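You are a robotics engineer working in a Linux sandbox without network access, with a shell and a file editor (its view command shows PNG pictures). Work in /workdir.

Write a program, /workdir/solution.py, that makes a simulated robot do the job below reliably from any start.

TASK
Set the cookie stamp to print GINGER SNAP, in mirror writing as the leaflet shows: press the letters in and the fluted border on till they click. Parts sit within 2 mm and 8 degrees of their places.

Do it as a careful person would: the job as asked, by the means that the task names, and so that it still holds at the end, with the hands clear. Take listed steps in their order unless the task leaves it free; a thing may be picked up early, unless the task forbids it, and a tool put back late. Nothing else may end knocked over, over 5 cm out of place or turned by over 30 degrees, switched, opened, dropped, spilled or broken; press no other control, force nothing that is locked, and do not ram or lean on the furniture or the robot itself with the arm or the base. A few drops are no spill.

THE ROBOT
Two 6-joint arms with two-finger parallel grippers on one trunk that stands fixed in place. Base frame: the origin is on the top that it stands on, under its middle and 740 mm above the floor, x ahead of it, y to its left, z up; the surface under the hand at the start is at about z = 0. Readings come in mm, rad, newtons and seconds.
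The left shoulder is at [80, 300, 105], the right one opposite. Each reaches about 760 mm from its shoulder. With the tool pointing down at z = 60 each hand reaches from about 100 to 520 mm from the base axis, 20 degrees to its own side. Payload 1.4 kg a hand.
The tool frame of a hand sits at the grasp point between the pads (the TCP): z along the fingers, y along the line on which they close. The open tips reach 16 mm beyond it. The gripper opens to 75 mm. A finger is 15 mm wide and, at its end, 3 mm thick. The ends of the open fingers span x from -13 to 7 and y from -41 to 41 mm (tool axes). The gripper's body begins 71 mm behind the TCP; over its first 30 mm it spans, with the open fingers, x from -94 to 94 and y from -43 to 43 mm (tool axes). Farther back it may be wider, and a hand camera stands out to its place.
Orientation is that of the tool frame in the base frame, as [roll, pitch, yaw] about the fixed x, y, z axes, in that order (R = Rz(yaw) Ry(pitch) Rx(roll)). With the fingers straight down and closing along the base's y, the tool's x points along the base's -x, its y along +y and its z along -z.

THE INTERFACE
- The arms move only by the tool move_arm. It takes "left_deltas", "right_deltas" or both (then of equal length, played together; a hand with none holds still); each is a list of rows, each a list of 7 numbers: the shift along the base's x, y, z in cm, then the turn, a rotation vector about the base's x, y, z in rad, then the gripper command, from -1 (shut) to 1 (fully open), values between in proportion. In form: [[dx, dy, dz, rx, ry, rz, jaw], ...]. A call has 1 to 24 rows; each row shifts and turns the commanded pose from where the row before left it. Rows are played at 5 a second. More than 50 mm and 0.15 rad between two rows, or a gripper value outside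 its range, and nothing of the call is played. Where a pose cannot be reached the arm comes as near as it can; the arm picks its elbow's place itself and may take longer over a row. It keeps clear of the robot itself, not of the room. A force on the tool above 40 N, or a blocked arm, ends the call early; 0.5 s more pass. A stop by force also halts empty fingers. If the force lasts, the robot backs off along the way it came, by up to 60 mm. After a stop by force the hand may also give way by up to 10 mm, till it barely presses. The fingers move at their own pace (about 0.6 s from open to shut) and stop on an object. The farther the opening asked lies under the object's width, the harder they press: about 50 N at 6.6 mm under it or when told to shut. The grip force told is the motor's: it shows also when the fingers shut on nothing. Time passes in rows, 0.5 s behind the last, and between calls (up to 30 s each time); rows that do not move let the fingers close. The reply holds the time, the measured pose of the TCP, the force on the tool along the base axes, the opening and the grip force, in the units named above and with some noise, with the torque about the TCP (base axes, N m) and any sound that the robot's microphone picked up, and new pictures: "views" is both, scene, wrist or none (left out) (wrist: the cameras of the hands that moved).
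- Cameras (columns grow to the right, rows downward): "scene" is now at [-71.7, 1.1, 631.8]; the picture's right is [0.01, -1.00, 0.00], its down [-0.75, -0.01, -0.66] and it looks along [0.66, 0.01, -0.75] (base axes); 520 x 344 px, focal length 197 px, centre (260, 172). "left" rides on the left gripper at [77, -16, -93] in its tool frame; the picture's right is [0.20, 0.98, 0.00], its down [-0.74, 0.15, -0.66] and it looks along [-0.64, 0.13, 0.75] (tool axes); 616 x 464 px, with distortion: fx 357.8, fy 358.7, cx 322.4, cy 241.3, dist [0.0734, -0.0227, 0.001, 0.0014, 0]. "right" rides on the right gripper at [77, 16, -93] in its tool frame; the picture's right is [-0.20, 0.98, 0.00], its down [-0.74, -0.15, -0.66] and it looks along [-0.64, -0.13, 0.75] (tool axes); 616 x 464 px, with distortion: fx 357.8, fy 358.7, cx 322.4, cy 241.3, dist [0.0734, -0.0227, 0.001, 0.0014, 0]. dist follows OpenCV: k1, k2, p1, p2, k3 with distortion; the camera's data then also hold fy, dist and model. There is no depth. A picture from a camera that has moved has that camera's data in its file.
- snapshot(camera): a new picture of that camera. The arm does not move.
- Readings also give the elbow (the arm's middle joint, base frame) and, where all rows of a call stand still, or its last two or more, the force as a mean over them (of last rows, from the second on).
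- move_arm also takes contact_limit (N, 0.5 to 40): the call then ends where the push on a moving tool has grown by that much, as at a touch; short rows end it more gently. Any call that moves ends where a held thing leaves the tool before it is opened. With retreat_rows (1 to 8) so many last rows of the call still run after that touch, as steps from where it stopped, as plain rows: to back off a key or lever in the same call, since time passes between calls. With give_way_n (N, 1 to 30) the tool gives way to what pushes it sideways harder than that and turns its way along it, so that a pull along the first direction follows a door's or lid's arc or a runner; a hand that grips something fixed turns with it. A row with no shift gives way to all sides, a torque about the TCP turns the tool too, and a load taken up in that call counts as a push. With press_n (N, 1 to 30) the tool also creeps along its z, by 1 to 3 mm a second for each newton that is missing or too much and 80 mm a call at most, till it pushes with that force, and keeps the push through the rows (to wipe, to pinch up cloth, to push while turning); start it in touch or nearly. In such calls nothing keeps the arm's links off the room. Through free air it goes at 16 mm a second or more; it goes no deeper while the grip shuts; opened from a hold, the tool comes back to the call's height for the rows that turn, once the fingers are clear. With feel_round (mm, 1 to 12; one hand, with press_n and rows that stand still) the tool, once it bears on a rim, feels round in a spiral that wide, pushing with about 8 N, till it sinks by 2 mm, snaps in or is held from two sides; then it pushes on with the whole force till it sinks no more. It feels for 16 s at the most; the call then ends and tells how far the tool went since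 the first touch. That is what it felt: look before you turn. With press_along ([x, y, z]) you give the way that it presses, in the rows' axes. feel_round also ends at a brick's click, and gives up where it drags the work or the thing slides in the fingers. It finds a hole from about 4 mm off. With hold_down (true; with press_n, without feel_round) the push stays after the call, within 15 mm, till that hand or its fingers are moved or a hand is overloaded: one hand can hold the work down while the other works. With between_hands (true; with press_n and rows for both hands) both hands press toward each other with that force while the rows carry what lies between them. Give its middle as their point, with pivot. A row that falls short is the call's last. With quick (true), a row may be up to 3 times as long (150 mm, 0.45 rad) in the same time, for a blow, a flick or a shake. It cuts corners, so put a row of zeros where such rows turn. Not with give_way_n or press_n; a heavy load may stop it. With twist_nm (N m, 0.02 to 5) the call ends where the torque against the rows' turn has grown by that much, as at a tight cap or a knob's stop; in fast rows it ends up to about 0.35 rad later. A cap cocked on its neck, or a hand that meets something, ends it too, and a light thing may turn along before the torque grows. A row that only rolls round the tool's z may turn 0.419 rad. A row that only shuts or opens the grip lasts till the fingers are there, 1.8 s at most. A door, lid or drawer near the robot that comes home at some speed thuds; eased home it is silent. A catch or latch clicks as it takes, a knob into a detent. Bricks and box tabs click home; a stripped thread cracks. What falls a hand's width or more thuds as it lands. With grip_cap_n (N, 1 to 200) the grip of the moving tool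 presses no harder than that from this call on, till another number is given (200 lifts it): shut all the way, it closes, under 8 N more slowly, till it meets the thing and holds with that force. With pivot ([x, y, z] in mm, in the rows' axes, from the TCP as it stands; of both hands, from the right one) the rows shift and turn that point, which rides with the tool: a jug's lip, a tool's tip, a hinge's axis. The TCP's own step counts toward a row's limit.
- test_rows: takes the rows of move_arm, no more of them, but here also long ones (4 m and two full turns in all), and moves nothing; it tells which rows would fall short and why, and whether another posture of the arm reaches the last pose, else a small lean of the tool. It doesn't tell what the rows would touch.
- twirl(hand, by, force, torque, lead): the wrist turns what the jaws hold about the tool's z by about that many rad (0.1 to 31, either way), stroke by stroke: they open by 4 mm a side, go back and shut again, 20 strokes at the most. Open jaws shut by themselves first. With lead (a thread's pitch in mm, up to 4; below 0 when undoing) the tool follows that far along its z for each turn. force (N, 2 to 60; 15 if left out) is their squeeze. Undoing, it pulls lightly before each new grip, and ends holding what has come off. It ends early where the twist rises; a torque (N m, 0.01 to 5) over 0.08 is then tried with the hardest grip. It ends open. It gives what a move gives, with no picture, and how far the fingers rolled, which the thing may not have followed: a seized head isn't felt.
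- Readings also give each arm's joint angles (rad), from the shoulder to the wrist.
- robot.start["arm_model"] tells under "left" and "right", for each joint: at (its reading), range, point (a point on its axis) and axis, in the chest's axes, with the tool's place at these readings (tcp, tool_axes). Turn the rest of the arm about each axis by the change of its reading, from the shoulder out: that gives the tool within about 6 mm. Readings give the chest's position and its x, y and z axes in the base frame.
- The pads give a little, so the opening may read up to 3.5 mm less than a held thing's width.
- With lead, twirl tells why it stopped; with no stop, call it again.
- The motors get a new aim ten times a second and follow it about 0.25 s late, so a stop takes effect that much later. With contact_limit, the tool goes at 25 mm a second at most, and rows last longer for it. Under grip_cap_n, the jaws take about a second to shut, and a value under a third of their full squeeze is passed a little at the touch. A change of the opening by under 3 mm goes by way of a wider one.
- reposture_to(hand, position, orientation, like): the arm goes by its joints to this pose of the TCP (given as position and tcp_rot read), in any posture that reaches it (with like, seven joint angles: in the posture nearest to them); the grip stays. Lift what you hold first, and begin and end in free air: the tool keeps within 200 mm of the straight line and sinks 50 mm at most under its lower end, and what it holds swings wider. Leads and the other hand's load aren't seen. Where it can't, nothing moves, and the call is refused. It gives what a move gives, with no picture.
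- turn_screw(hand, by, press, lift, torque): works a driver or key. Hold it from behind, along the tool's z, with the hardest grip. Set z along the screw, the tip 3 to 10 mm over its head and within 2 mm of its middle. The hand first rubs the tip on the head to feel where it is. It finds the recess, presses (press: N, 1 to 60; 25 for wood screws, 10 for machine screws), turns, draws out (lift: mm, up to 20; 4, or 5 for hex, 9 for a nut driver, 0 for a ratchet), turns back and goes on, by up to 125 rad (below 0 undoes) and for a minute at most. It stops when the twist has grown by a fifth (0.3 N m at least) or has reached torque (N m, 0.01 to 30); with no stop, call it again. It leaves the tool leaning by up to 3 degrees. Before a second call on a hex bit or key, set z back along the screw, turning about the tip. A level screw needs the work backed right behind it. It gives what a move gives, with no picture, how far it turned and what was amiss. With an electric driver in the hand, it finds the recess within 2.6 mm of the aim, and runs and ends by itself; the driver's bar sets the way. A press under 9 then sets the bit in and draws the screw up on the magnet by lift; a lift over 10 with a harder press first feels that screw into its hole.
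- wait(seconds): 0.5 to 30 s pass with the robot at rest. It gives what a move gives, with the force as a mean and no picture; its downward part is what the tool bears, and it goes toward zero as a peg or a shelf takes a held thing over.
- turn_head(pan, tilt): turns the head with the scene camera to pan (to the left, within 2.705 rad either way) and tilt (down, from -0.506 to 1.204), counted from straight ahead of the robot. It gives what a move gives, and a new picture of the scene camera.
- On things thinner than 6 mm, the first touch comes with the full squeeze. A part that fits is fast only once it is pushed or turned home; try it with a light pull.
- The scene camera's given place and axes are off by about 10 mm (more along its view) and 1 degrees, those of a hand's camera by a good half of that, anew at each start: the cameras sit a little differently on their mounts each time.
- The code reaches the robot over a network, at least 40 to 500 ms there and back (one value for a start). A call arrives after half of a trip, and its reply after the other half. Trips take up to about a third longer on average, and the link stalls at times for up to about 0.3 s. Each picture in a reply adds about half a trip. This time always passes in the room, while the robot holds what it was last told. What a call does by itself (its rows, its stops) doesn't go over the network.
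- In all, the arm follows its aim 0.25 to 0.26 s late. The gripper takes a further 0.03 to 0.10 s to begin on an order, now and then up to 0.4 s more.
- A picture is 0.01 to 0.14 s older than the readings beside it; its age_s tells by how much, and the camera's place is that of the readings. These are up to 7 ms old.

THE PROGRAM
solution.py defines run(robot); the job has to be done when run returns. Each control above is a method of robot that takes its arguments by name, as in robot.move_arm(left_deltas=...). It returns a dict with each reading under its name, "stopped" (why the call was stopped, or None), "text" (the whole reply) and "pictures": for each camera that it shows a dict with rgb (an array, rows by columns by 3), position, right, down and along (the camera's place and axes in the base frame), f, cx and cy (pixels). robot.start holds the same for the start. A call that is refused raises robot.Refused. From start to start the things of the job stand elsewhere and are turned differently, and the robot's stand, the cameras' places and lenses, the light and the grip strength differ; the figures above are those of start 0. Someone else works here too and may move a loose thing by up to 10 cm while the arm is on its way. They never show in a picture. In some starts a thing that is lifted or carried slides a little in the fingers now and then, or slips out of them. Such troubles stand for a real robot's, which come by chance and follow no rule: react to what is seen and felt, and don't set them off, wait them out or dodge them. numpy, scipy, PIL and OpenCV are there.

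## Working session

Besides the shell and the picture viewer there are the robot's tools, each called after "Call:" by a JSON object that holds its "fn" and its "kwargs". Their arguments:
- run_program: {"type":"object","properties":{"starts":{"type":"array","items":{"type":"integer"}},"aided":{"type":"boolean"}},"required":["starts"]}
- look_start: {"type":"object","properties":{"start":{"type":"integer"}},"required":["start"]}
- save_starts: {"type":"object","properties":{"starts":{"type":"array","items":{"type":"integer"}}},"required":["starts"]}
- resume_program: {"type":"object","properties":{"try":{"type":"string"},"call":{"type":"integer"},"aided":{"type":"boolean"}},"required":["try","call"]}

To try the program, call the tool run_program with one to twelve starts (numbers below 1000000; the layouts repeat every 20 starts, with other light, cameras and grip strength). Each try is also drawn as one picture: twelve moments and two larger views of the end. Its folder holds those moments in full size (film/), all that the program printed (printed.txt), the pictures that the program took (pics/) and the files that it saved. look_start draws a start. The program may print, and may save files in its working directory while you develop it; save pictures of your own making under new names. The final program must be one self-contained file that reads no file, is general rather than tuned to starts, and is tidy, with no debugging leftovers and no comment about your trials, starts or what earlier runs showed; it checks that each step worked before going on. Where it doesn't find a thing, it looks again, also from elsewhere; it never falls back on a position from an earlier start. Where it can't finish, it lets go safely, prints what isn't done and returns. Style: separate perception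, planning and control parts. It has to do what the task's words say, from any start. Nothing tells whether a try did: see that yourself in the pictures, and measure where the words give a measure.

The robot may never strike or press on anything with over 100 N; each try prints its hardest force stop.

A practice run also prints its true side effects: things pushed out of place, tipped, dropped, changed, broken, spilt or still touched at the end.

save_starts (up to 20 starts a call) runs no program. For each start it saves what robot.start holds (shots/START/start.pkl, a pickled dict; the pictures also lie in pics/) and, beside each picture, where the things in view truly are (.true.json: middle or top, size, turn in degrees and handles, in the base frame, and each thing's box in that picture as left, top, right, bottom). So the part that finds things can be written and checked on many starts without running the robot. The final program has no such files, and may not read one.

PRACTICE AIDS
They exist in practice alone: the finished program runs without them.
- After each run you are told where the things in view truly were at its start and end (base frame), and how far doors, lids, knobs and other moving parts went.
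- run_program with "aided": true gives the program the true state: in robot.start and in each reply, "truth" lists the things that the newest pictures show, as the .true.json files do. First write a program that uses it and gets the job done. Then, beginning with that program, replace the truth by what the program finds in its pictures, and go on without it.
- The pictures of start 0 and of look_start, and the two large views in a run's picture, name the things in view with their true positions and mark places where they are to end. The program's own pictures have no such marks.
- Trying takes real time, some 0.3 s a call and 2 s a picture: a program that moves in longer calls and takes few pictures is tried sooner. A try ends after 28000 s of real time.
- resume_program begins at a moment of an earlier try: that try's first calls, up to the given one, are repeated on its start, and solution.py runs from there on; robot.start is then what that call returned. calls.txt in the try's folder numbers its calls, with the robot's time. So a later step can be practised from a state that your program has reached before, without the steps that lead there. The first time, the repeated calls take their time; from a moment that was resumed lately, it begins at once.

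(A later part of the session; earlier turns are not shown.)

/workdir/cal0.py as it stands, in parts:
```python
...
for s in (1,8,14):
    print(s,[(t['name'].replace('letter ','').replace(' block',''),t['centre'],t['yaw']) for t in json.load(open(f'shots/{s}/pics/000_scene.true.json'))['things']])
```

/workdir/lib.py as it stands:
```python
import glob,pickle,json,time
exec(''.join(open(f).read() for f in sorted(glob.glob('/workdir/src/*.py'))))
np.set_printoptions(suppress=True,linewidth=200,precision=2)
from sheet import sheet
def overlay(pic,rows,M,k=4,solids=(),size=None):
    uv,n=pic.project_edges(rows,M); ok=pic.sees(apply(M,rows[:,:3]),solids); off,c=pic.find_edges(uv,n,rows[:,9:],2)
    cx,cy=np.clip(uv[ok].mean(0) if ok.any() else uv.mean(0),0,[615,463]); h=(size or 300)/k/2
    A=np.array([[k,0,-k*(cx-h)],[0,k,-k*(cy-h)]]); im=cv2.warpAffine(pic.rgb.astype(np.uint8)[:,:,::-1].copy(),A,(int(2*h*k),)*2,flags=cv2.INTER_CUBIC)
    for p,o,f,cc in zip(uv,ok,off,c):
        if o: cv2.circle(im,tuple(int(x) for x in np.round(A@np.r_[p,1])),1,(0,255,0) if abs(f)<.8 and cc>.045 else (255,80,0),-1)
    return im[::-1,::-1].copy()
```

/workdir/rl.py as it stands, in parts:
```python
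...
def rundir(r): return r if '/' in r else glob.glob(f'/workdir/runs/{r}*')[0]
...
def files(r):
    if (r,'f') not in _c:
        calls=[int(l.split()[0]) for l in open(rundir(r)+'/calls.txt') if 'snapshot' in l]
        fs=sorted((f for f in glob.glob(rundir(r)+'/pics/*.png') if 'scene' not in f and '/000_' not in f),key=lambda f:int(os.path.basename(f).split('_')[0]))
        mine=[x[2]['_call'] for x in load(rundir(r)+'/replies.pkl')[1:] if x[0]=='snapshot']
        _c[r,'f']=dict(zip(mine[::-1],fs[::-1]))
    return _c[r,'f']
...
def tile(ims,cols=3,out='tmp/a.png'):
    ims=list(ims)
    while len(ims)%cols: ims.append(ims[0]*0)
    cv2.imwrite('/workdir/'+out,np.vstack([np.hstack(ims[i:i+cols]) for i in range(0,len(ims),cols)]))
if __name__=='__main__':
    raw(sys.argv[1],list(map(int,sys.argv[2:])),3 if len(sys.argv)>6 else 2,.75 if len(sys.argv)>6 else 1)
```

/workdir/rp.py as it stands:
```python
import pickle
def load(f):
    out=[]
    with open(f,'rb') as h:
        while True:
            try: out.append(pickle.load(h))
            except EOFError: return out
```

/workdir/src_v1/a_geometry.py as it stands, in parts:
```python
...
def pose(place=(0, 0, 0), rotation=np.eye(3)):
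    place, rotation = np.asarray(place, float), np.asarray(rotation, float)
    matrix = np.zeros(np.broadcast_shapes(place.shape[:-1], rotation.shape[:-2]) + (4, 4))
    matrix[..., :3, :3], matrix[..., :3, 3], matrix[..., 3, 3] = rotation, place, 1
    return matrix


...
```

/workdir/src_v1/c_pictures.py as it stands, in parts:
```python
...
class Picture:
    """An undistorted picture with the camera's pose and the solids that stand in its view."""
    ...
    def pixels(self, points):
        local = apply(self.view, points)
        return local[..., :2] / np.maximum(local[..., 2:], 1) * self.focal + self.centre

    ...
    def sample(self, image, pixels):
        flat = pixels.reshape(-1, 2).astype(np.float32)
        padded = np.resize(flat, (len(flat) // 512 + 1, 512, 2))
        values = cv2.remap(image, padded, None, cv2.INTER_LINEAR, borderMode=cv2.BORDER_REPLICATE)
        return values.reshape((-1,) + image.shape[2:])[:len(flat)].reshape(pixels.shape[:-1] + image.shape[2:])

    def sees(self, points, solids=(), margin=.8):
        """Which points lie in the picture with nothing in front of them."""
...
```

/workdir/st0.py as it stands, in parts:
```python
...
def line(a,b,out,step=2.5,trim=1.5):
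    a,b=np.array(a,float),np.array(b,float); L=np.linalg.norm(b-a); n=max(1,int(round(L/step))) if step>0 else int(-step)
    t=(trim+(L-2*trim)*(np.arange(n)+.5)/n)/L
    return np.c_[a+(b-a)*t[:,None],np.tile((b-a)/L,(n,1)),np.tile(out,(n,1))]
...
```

```bash
cd /workdir && for s in 12 16; do echo == $s; cut -c1-220 runs/015_start$s/log.txt | tail -32; done
```

```text
== 12
  15    31    <- go_to_view True
  16    31    go_to_view 
  17    33    <- go_to_view True
  18    33    calibrate  -> [(385.9,-95.5,34.0 h-1 l0) [2.3 3.2 1.6 2.6 2.  2.7 1.6]]
  18    33    SEE#6 st(386.7,-96.0,34.0 h-1 l1) bo(400,-459|0.0) R(498,-240|0.9) N(435,-226|1.0) | known bRN  0.8s
  18    33    SEE#8 st(386.5,-93.5,34.2 h-0 l1) R(497,-233|1.0) N(436,-222|1.5) N(493,18|0.5) P(476,-26|1.0) | known bRNNP  0.8s
  18    33    SEE#10 st(385.4,-95.1,33.2 h-0 l0) N(436,-224|1.5) | known bRNNP  0.5s
  18    33    SEE#12 st(385.3,-95.1,34.7 h-1 l1) N(432,-223|1.5) N(493,15|1.4) P(475,-30|1.5) E(508,78|0.8) S(291,4|1.0) | known bRNNPES  1.0s
  18    33    SEE#14 st(386.5,-97.3,33.7 h-1 l0) bo(400,-458|0.0) R(497,-238|1.1) N(434,-226|1.5) S(290,2|1.5) | known bRNNPES  0.5s
  18    33    SEE#16 st(384.4,-97.2,34.2 h-1 l1) bo(397,-463|0.0) S(288,1|1.5) | known bRNNPES  0.5s
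  18    33    SEE#18 st(386.1,-94.9,34.0 h-1 l1) bo(401,-459|0.0) P(474,-29|1.5) I(176,-259|0.1) | known bRNNPESI  1.0s
  18    33  go_to_view 8 [left]
  19    42  <- go_to_view True
  20    42  SEE#20 nostamp G(381,253|0.7) A(379,206|0.5) | known bRNNPESIGA  0.3s
  20    42  go_to_view 8 [left]
  21    44  <- go_to_view True
  22    44  SEE#22 nostamp  | known bRNNPESIGA  0.3s
  22    44  go_to_view 8 [left]
  23    48  <- go_to_view True
  24    48  SEE#24 nostamp N(486,18|1.5) E(497,80|1.3) S(284,5|1.5) G(383,254|1.5) A(381,207|1.5) | known bRNNPESIGA  0.8s
  24    48  go_to_view 8 [left]
  25    51  <- go_to_view True
  26    51  SEE#26 nostamp  | known bRNNPESIGA  0.3s
  26    51  go_to_view 8 [left]
  27    54  <- go_to_view True
  28    54  SEE#28 nostamp  | known bRNNPESIGA  0.3s
  28    54  go_to_view 8 [left]
  29    56    ** move_arm ['the force on the tool passed its limit at 45 N (the readings'] ([415.5, 568.3, 183.2], [-0.7, -8.8, -3.3], 74.9) 
  30    57    ** move_arm ['the force on the tool passed its limit at 55 N (the readings'] ([404.3, 562.8, 182.2], [-0.7, -11.4, -1.7], 74.9) 
  31    58    ** move_arm ['the force on the tool passed its limit at 54 N (the readings'] ([391.2, 557.7, 181.0], [-0.8, -11.3, -1.8], 74.9) 
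  31    58    TROUBLE the arm does not get there
  31    58  finish 
== 16
  11    24    <- go_to_view True
  12    24    go_to_view 
  13    28    <- go_to_view True
  14    28    go_to_view 
  15    30    <- go_to_view True
  16    30    go_to_view 
  17    33    <- go_to_view True
  18    33    go_to_view 
  20    41    <- go_to_view True
  21    41    go_to_view 
  22    44    <- go_to_view True
  23    44    go_to_view 
  24    46    <- go_to_view True
  25    46    go_to_view 
  26    50    <- go_to_view True
  27    50    calibrate  -> [(392.1,-160.9,34.0 h-0 l0) [1.8 2.1 0.9 1.5 1.3 1.6 1.6]]
  27    50    SEE#14 st(392.1,-160.6,33.5 h-0 l1) P(240,-121|0.8) | known P  1.2s
  27    50    SEE#16 st(392.4,-161.1,33.9 h-0 l0)  | known P  1.0s
  27    50    SEE#18 st(392.7,-161.7,33.3 h-0 l0) P(241,-121|1.5) E(387,55|1.0) | known PE  0.6s
  27    50    SEE#21 st(391.1,-160.7,34.5 h0 l0) P(240,-121|1.5) | known PE  0.4s
  27    50    SEE#23 st(389.8,-162.0,34.4 h-0 l0) E(385,54|1.5) | known PE  0.3s
  27    50    SEE#25 nostamp  | known PE  0.3s
  27    50    SEE#27 st(392.6,-161.0,33.9 h-0 l1) E(386,55|1.5) | known PE  0.4s
  27    50  go_to_view 8 [left]
  28    58  <- go_to_view True
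  29    58  SEE#29 nostamp S(388,133|1.0) N(396,237|1.0) | known PESN  0.4s
  29    58  go_to_view 8 [left]
  30    62    ** move_arm ['the arm was blocked (forearm on something outside); the comm'] ([322.6, 436.4, 161.1], [3.4, -3.9, -0.1], 74.9) 
  31    63    ** move_arm ['the arm was blocked (forearm on something outside); the comm'] ([320.9, 435.1, 162.0], [0.8, -3.9, -0.5], 74.9) 
  32    64    ** move_arm ['the arm was blocked (forearm on something outside); the comm'] ([320.2, 436.2, 162.4], [3.4, -3.8, -0.2], 74.9) 
  32    64    TROUBLE the arm does not get there
  32    64  finish 
```

```bash
cd /workdir && for s in 1 3 8 15; do echo == $s; grep TROUBLE runs/015_start$s/log.txt | sed 's/.*TROUBLE//' | sort | uniq -c; grep -c "push 3 -> True" runs/015_start$s/log.txt; grep "push\|loosen\|check_border" runs/015_start$s/log.txt | grep -v "push 3 -> True" | cut -c1-100; done
```

```text
== 1
      1  it does not go in
      1  it lies otherwise than thought
      1  the hand does not come to rest over the stamp
      1  the stamp is not where it was
10
 226   330      push 3 -> False
 228   332      push 10 -> False
 260   359      push 10 -> True
 460   618      push 3 -> False
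 460   618      loosen [398.4  24.3  47.3] -> None
 497   660        loosen [397.1  22.2  62.6] -> None
 501   664        loosen [393.6  20.8  75.4] -> None
 529   701    check_border  -> -1.41
 553   726      push 10 -> True
 573   742      push 10 -> False
 585   752      push 18 -> False
 605   770      push 10 -> True
== 3
     16  it is not where it was
      2  it lies otherwise than thought
      2  it slipped out of the fingers
      2  something is in the way
      2  the hand does not come to rest over the stamp
      1  the stamp or the part has moved
10
 394   620      loosen [440.2  94.7  71.2] -> None
 405   635      push 10 -> True
 527   790        loosen [400.   56.6  67.6] -> None
 620   901      push 10 -> False
 640   920      push 18 -> False
 664   948      push 10 -> False
 684   967      push 18 -> False
 706   991      push 10 -> False
 719  1009      push 18 -> False
 732  1029      push 10 -> True
 902  1385      push 3 -> False
 904  1387      push 10 -> True
 907  1390    check_border  -> None
 909  1394    check_border  -> -0.92
== 8
     17  it is not where it was
      1  it lies otherwise than thought
      2  it slipped out of the fingers
      2  something is in the way
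      1  the hand does not come to rest over the stamp
11
 463   803      loosen [350.   12.6  68.1] -> None
 483   828      push 10 -> False
 496   847      push 18 -> False
 552   916      push 10 -> False
 591   958      push 18 -> False
 611   978      push 10 -> False
 631   998      push 18 -> False
 652  1023      push 10 -> False
 680  1048      push 18 -> False
 694  1069      push 10 -> True
 864  1322    check_border  -> -0.99
== 15
     11  it does not go in
      2  it is not where it was
      1  it lies otherwise than thought
      2  something is in the way
      2  the hand does not come to rest over the stamp
      1  the stamp is not where it was
10
 248   350        loosen [411.3  47.4  66.3] -> None
 504   655      push 3 -> False
 506   657      push 10 -> True
 522   679      push 10 -> False
 551   709      push 18 -> False
 571   726      push 10 -> True
 617   790      push 3 -> False
 637   823      push 3 -> False
 637   823      loosen [401.7 -37.8  34.5] -> None
 657   857      push 3 -> False
 669   884      push 3 -> False
 689   918      push 3 -> False
 731   975      push 3 -> False
 743   999      push 3 -> False
 755  1017      push 3 -> False
 767  1033      push 3 -> False
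 787  1057      push 3 -> False
 807  1080      push 3 -> False
 844  1129    check_border  -> -0.39
 893  1180      push 10 -> False
 925  1208      push 18 -> False
```

View /workdir/runs/015_start12/film.png

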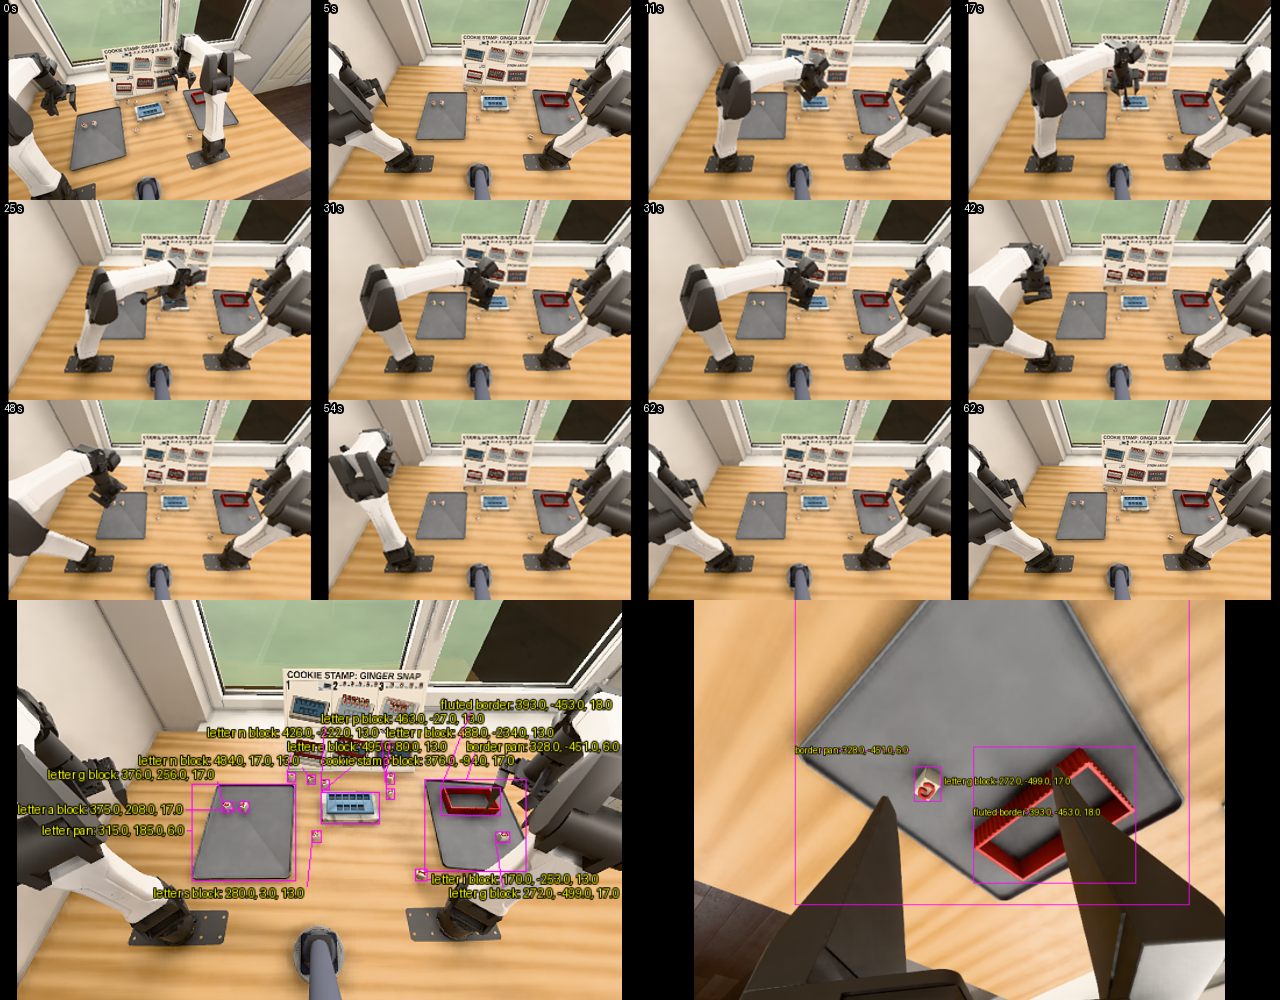

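```bash
cd /workdir && python - <<'EOF'
from rl import *
ims=[]
for s in range(20):
    im=cv2.imread(f'shots/{s}/pics/'+[f for f in sorted(os.listdir(f'shots/{s}/pics')) if 'scene' in f and f.endswith('.png')][0]); im=cv2.resize(im,(390,258),interpolation=cv2.INTER_AREA); cv2.putText(im,str(s),(5,20),0,.7,(0,255,0),2); ims.append(im)
tile(ims,4)
for r in ('015_start12','015_start16'):
    for x in load(rundir(r)+'/replies.pkl')[1:]:
        if x[2].get('stopped'): print(x[2]['stopped'],x[2]['left_position'],x[2]['left_elbow'],x[2]['left_joint angles'],x[2]['left_tcp_rot']); break
EOF
```

```text
stopped in row 4 (left hand): the force on the tool passed its limit at 45 N (the readings are from after the stop); the commanded pose is now the measured one [415.5, 568.3, 183.2] [174.9, 346.6, 346.0] [-0.384, 0.41, 0.0, 1.281, 1.237, 2.059, -1.857] [3.06, -0.524, 1.744]
stopped in row 10 (left hand): the arm was blocked (forearm on something outside); the commanded pose is now the measured one [322.6, 436.4, 161.1] [85.2, 315.2, 368.4] [-0.639, 0.042, 0.0, 1.648, 1.265, 1.457, 0.707] [-2.936, 0.068, -1.8]
```

View /workdir/tmp/a.png

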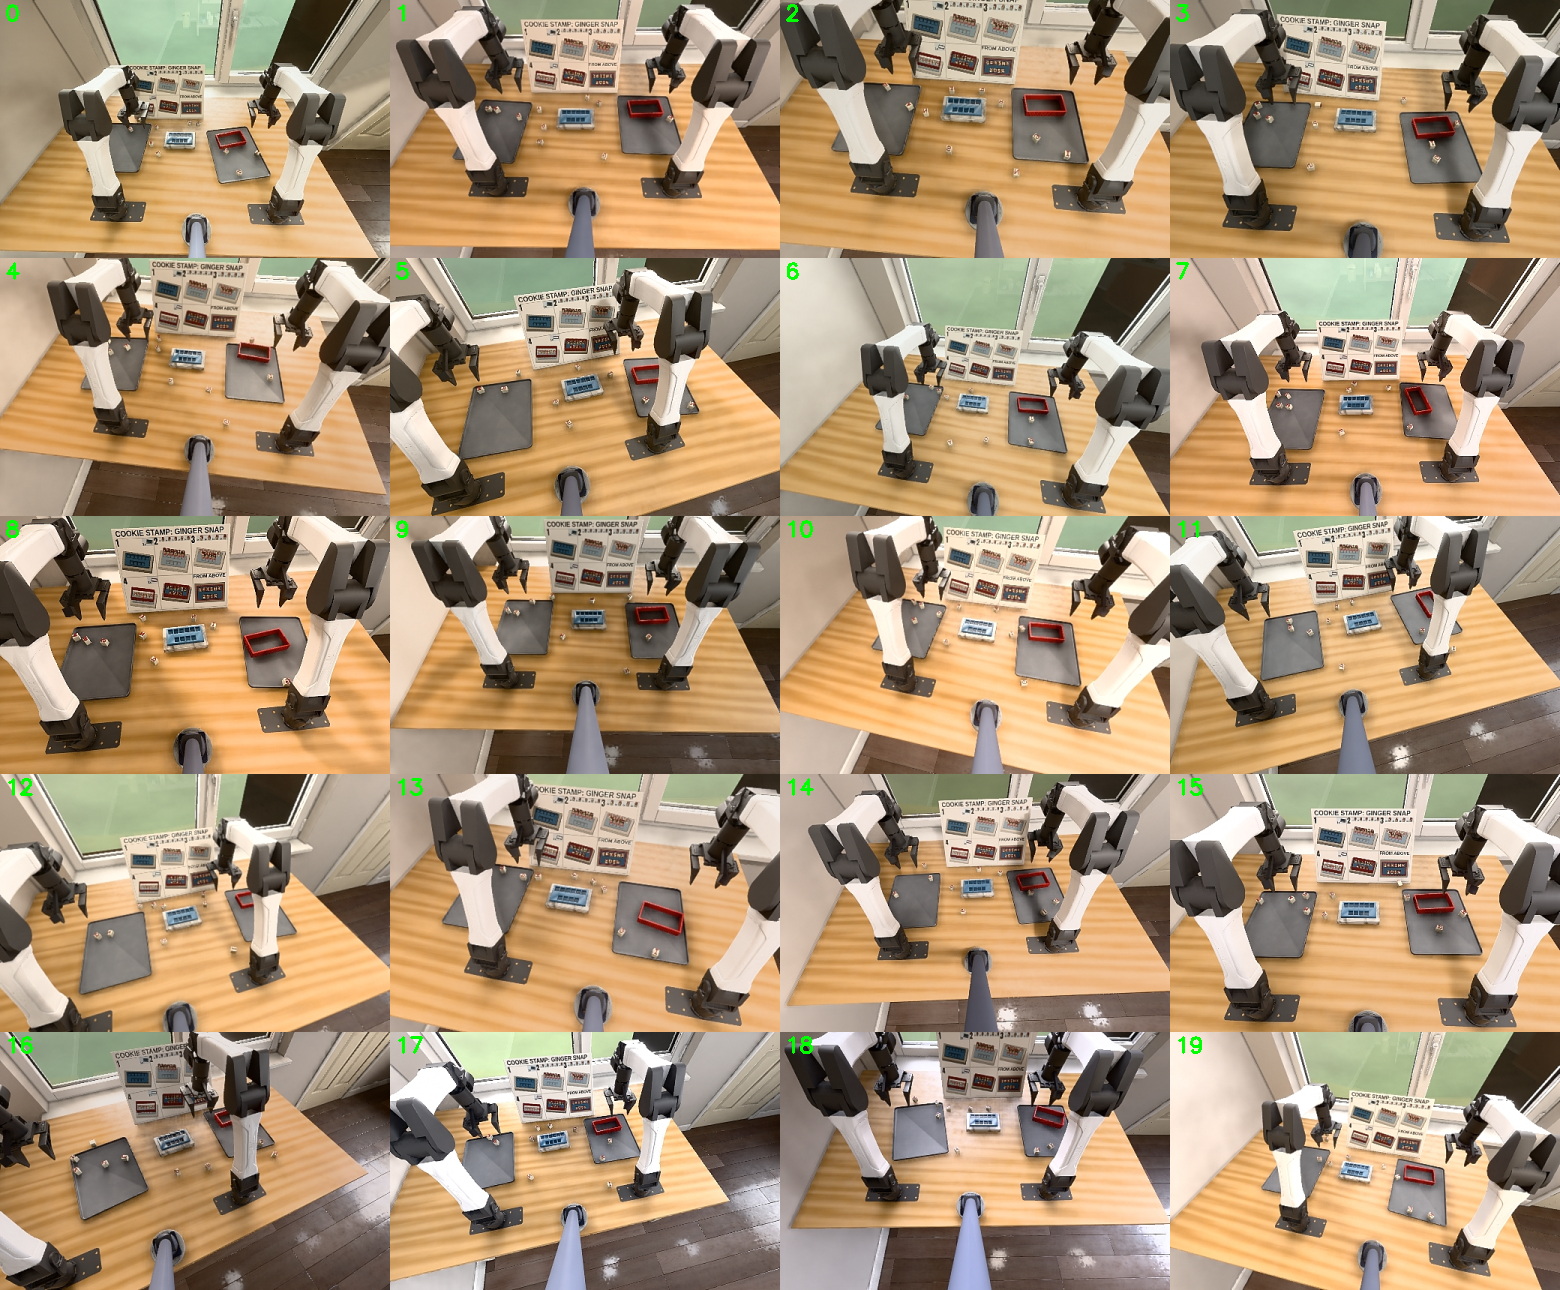

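```bash
cd /workdir && cat > tv.py <<'EOF'
from rl import *
BIG=np.stack(np.meshgrid(np.arange(-200,1000,4.),np.arange(-1100,1100,4.),[0.],indexing='ij'),-1)[:,:,0]
def scene(f):
    d=json.load(open(f[:-3]+'json')); d['rgb']=np.array(Image.open(f).convert('RGB')); return Picture(d)
def top(p,label=''):
    im=(p.sample(p.rgb,p.pixels(BIG))*p.sees(BIG)[...,None]).astype(np.uint8)[::-1,::-1,::-1].copy()
    for y in range(-1000,1001,200):
        u=int((1100-y)/4); cv2.line(im,(u,0),(u,8),(0,255,0),1); cv2.putText(im,str(y),(u-14,20),0,.33,(0,255,0),1)
    for x in range(0,1000,200):
        v=int((1000-x)/4); cv2.line(im,(0,v),(8,v),(0,255,0),1); cv2.putText(im,str(x),(10,v+3),0,.33,(0,255,0),1)
    cv2.putText(im,label,(250,290),0,.7,(0,255,255),2); return im
if __name__=='__main__':
    ims=[]
    for s in (1,3,8,12,15,16):
        f=sorted(glob.glob(f'runs/015_start{s}/pics/*scene.png'))[-1]; ims.append(top(scene(f),str(s)))
    for s in (0,5,11,13,18,19): ims.append(top(scene(glob.glob(f'shots/{s}/pics/*scene.png')[0]),str(s)))
    tile(ims,3)
EOF
python tv.py
```

```text
(no output)
```

View /workdir/tmp/a.png

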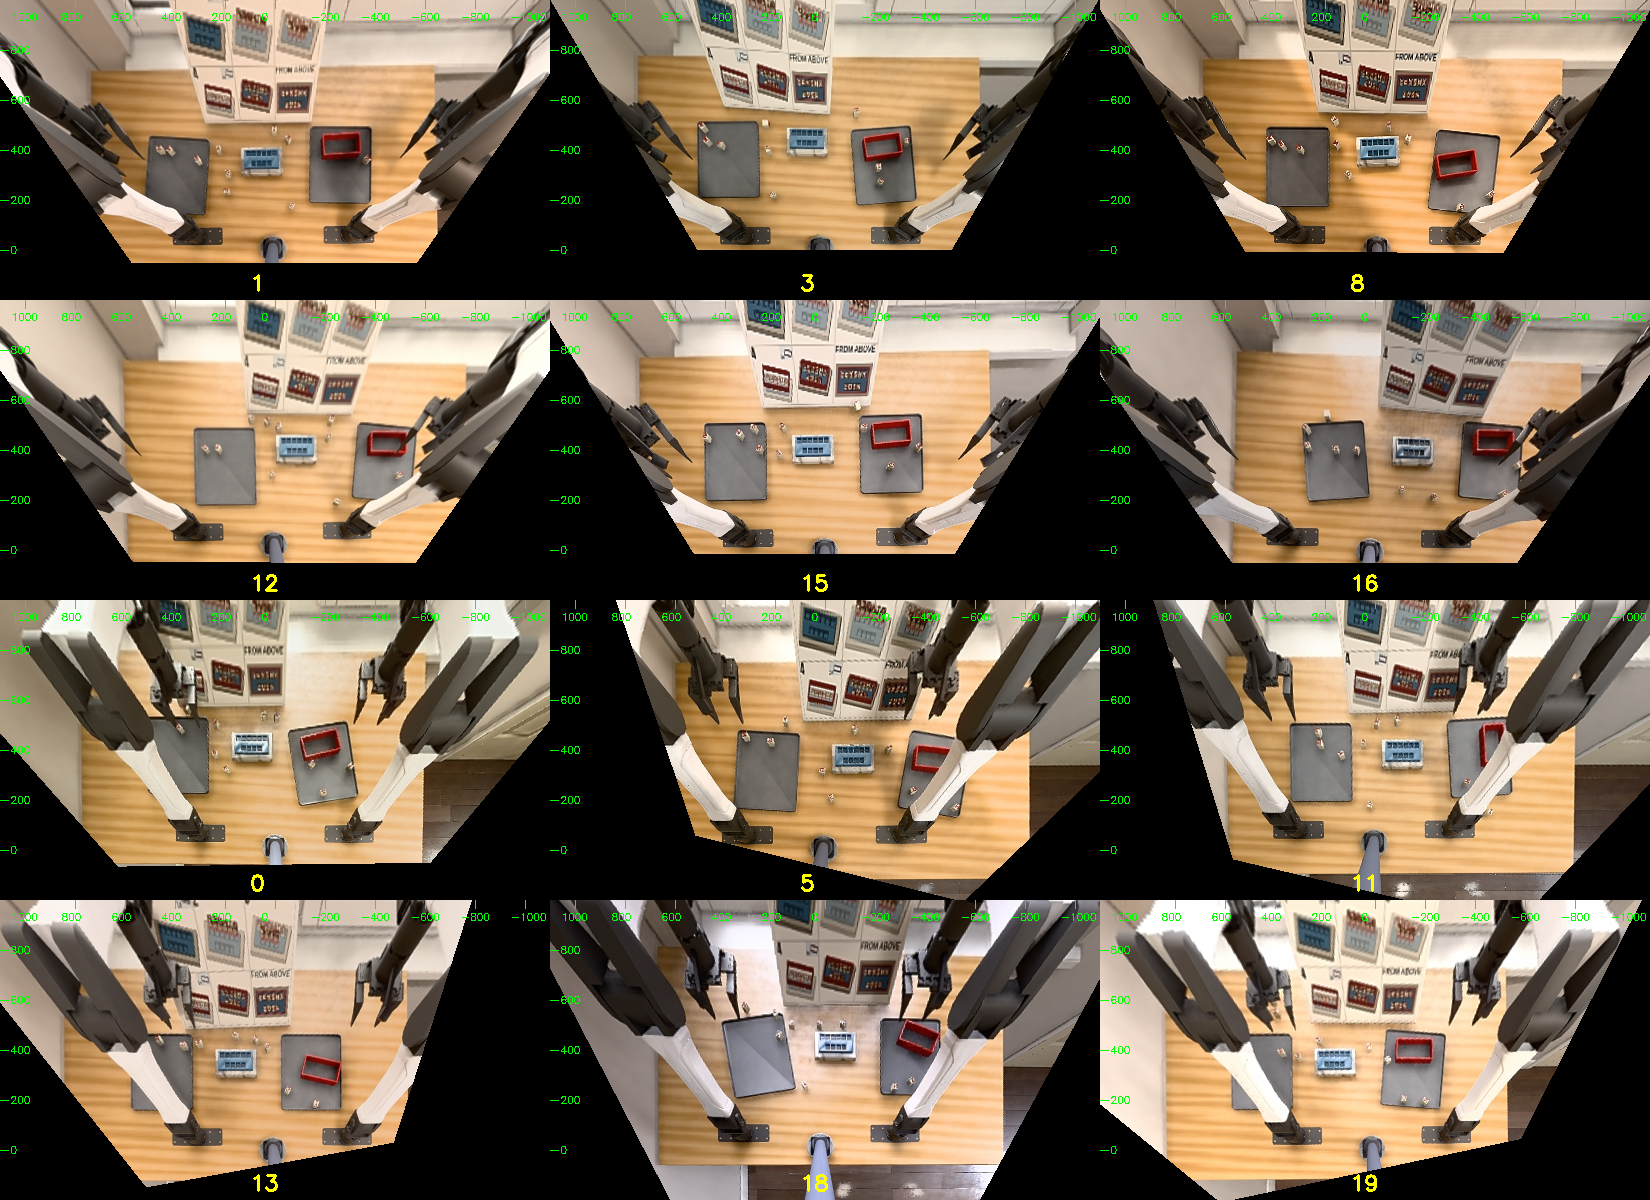

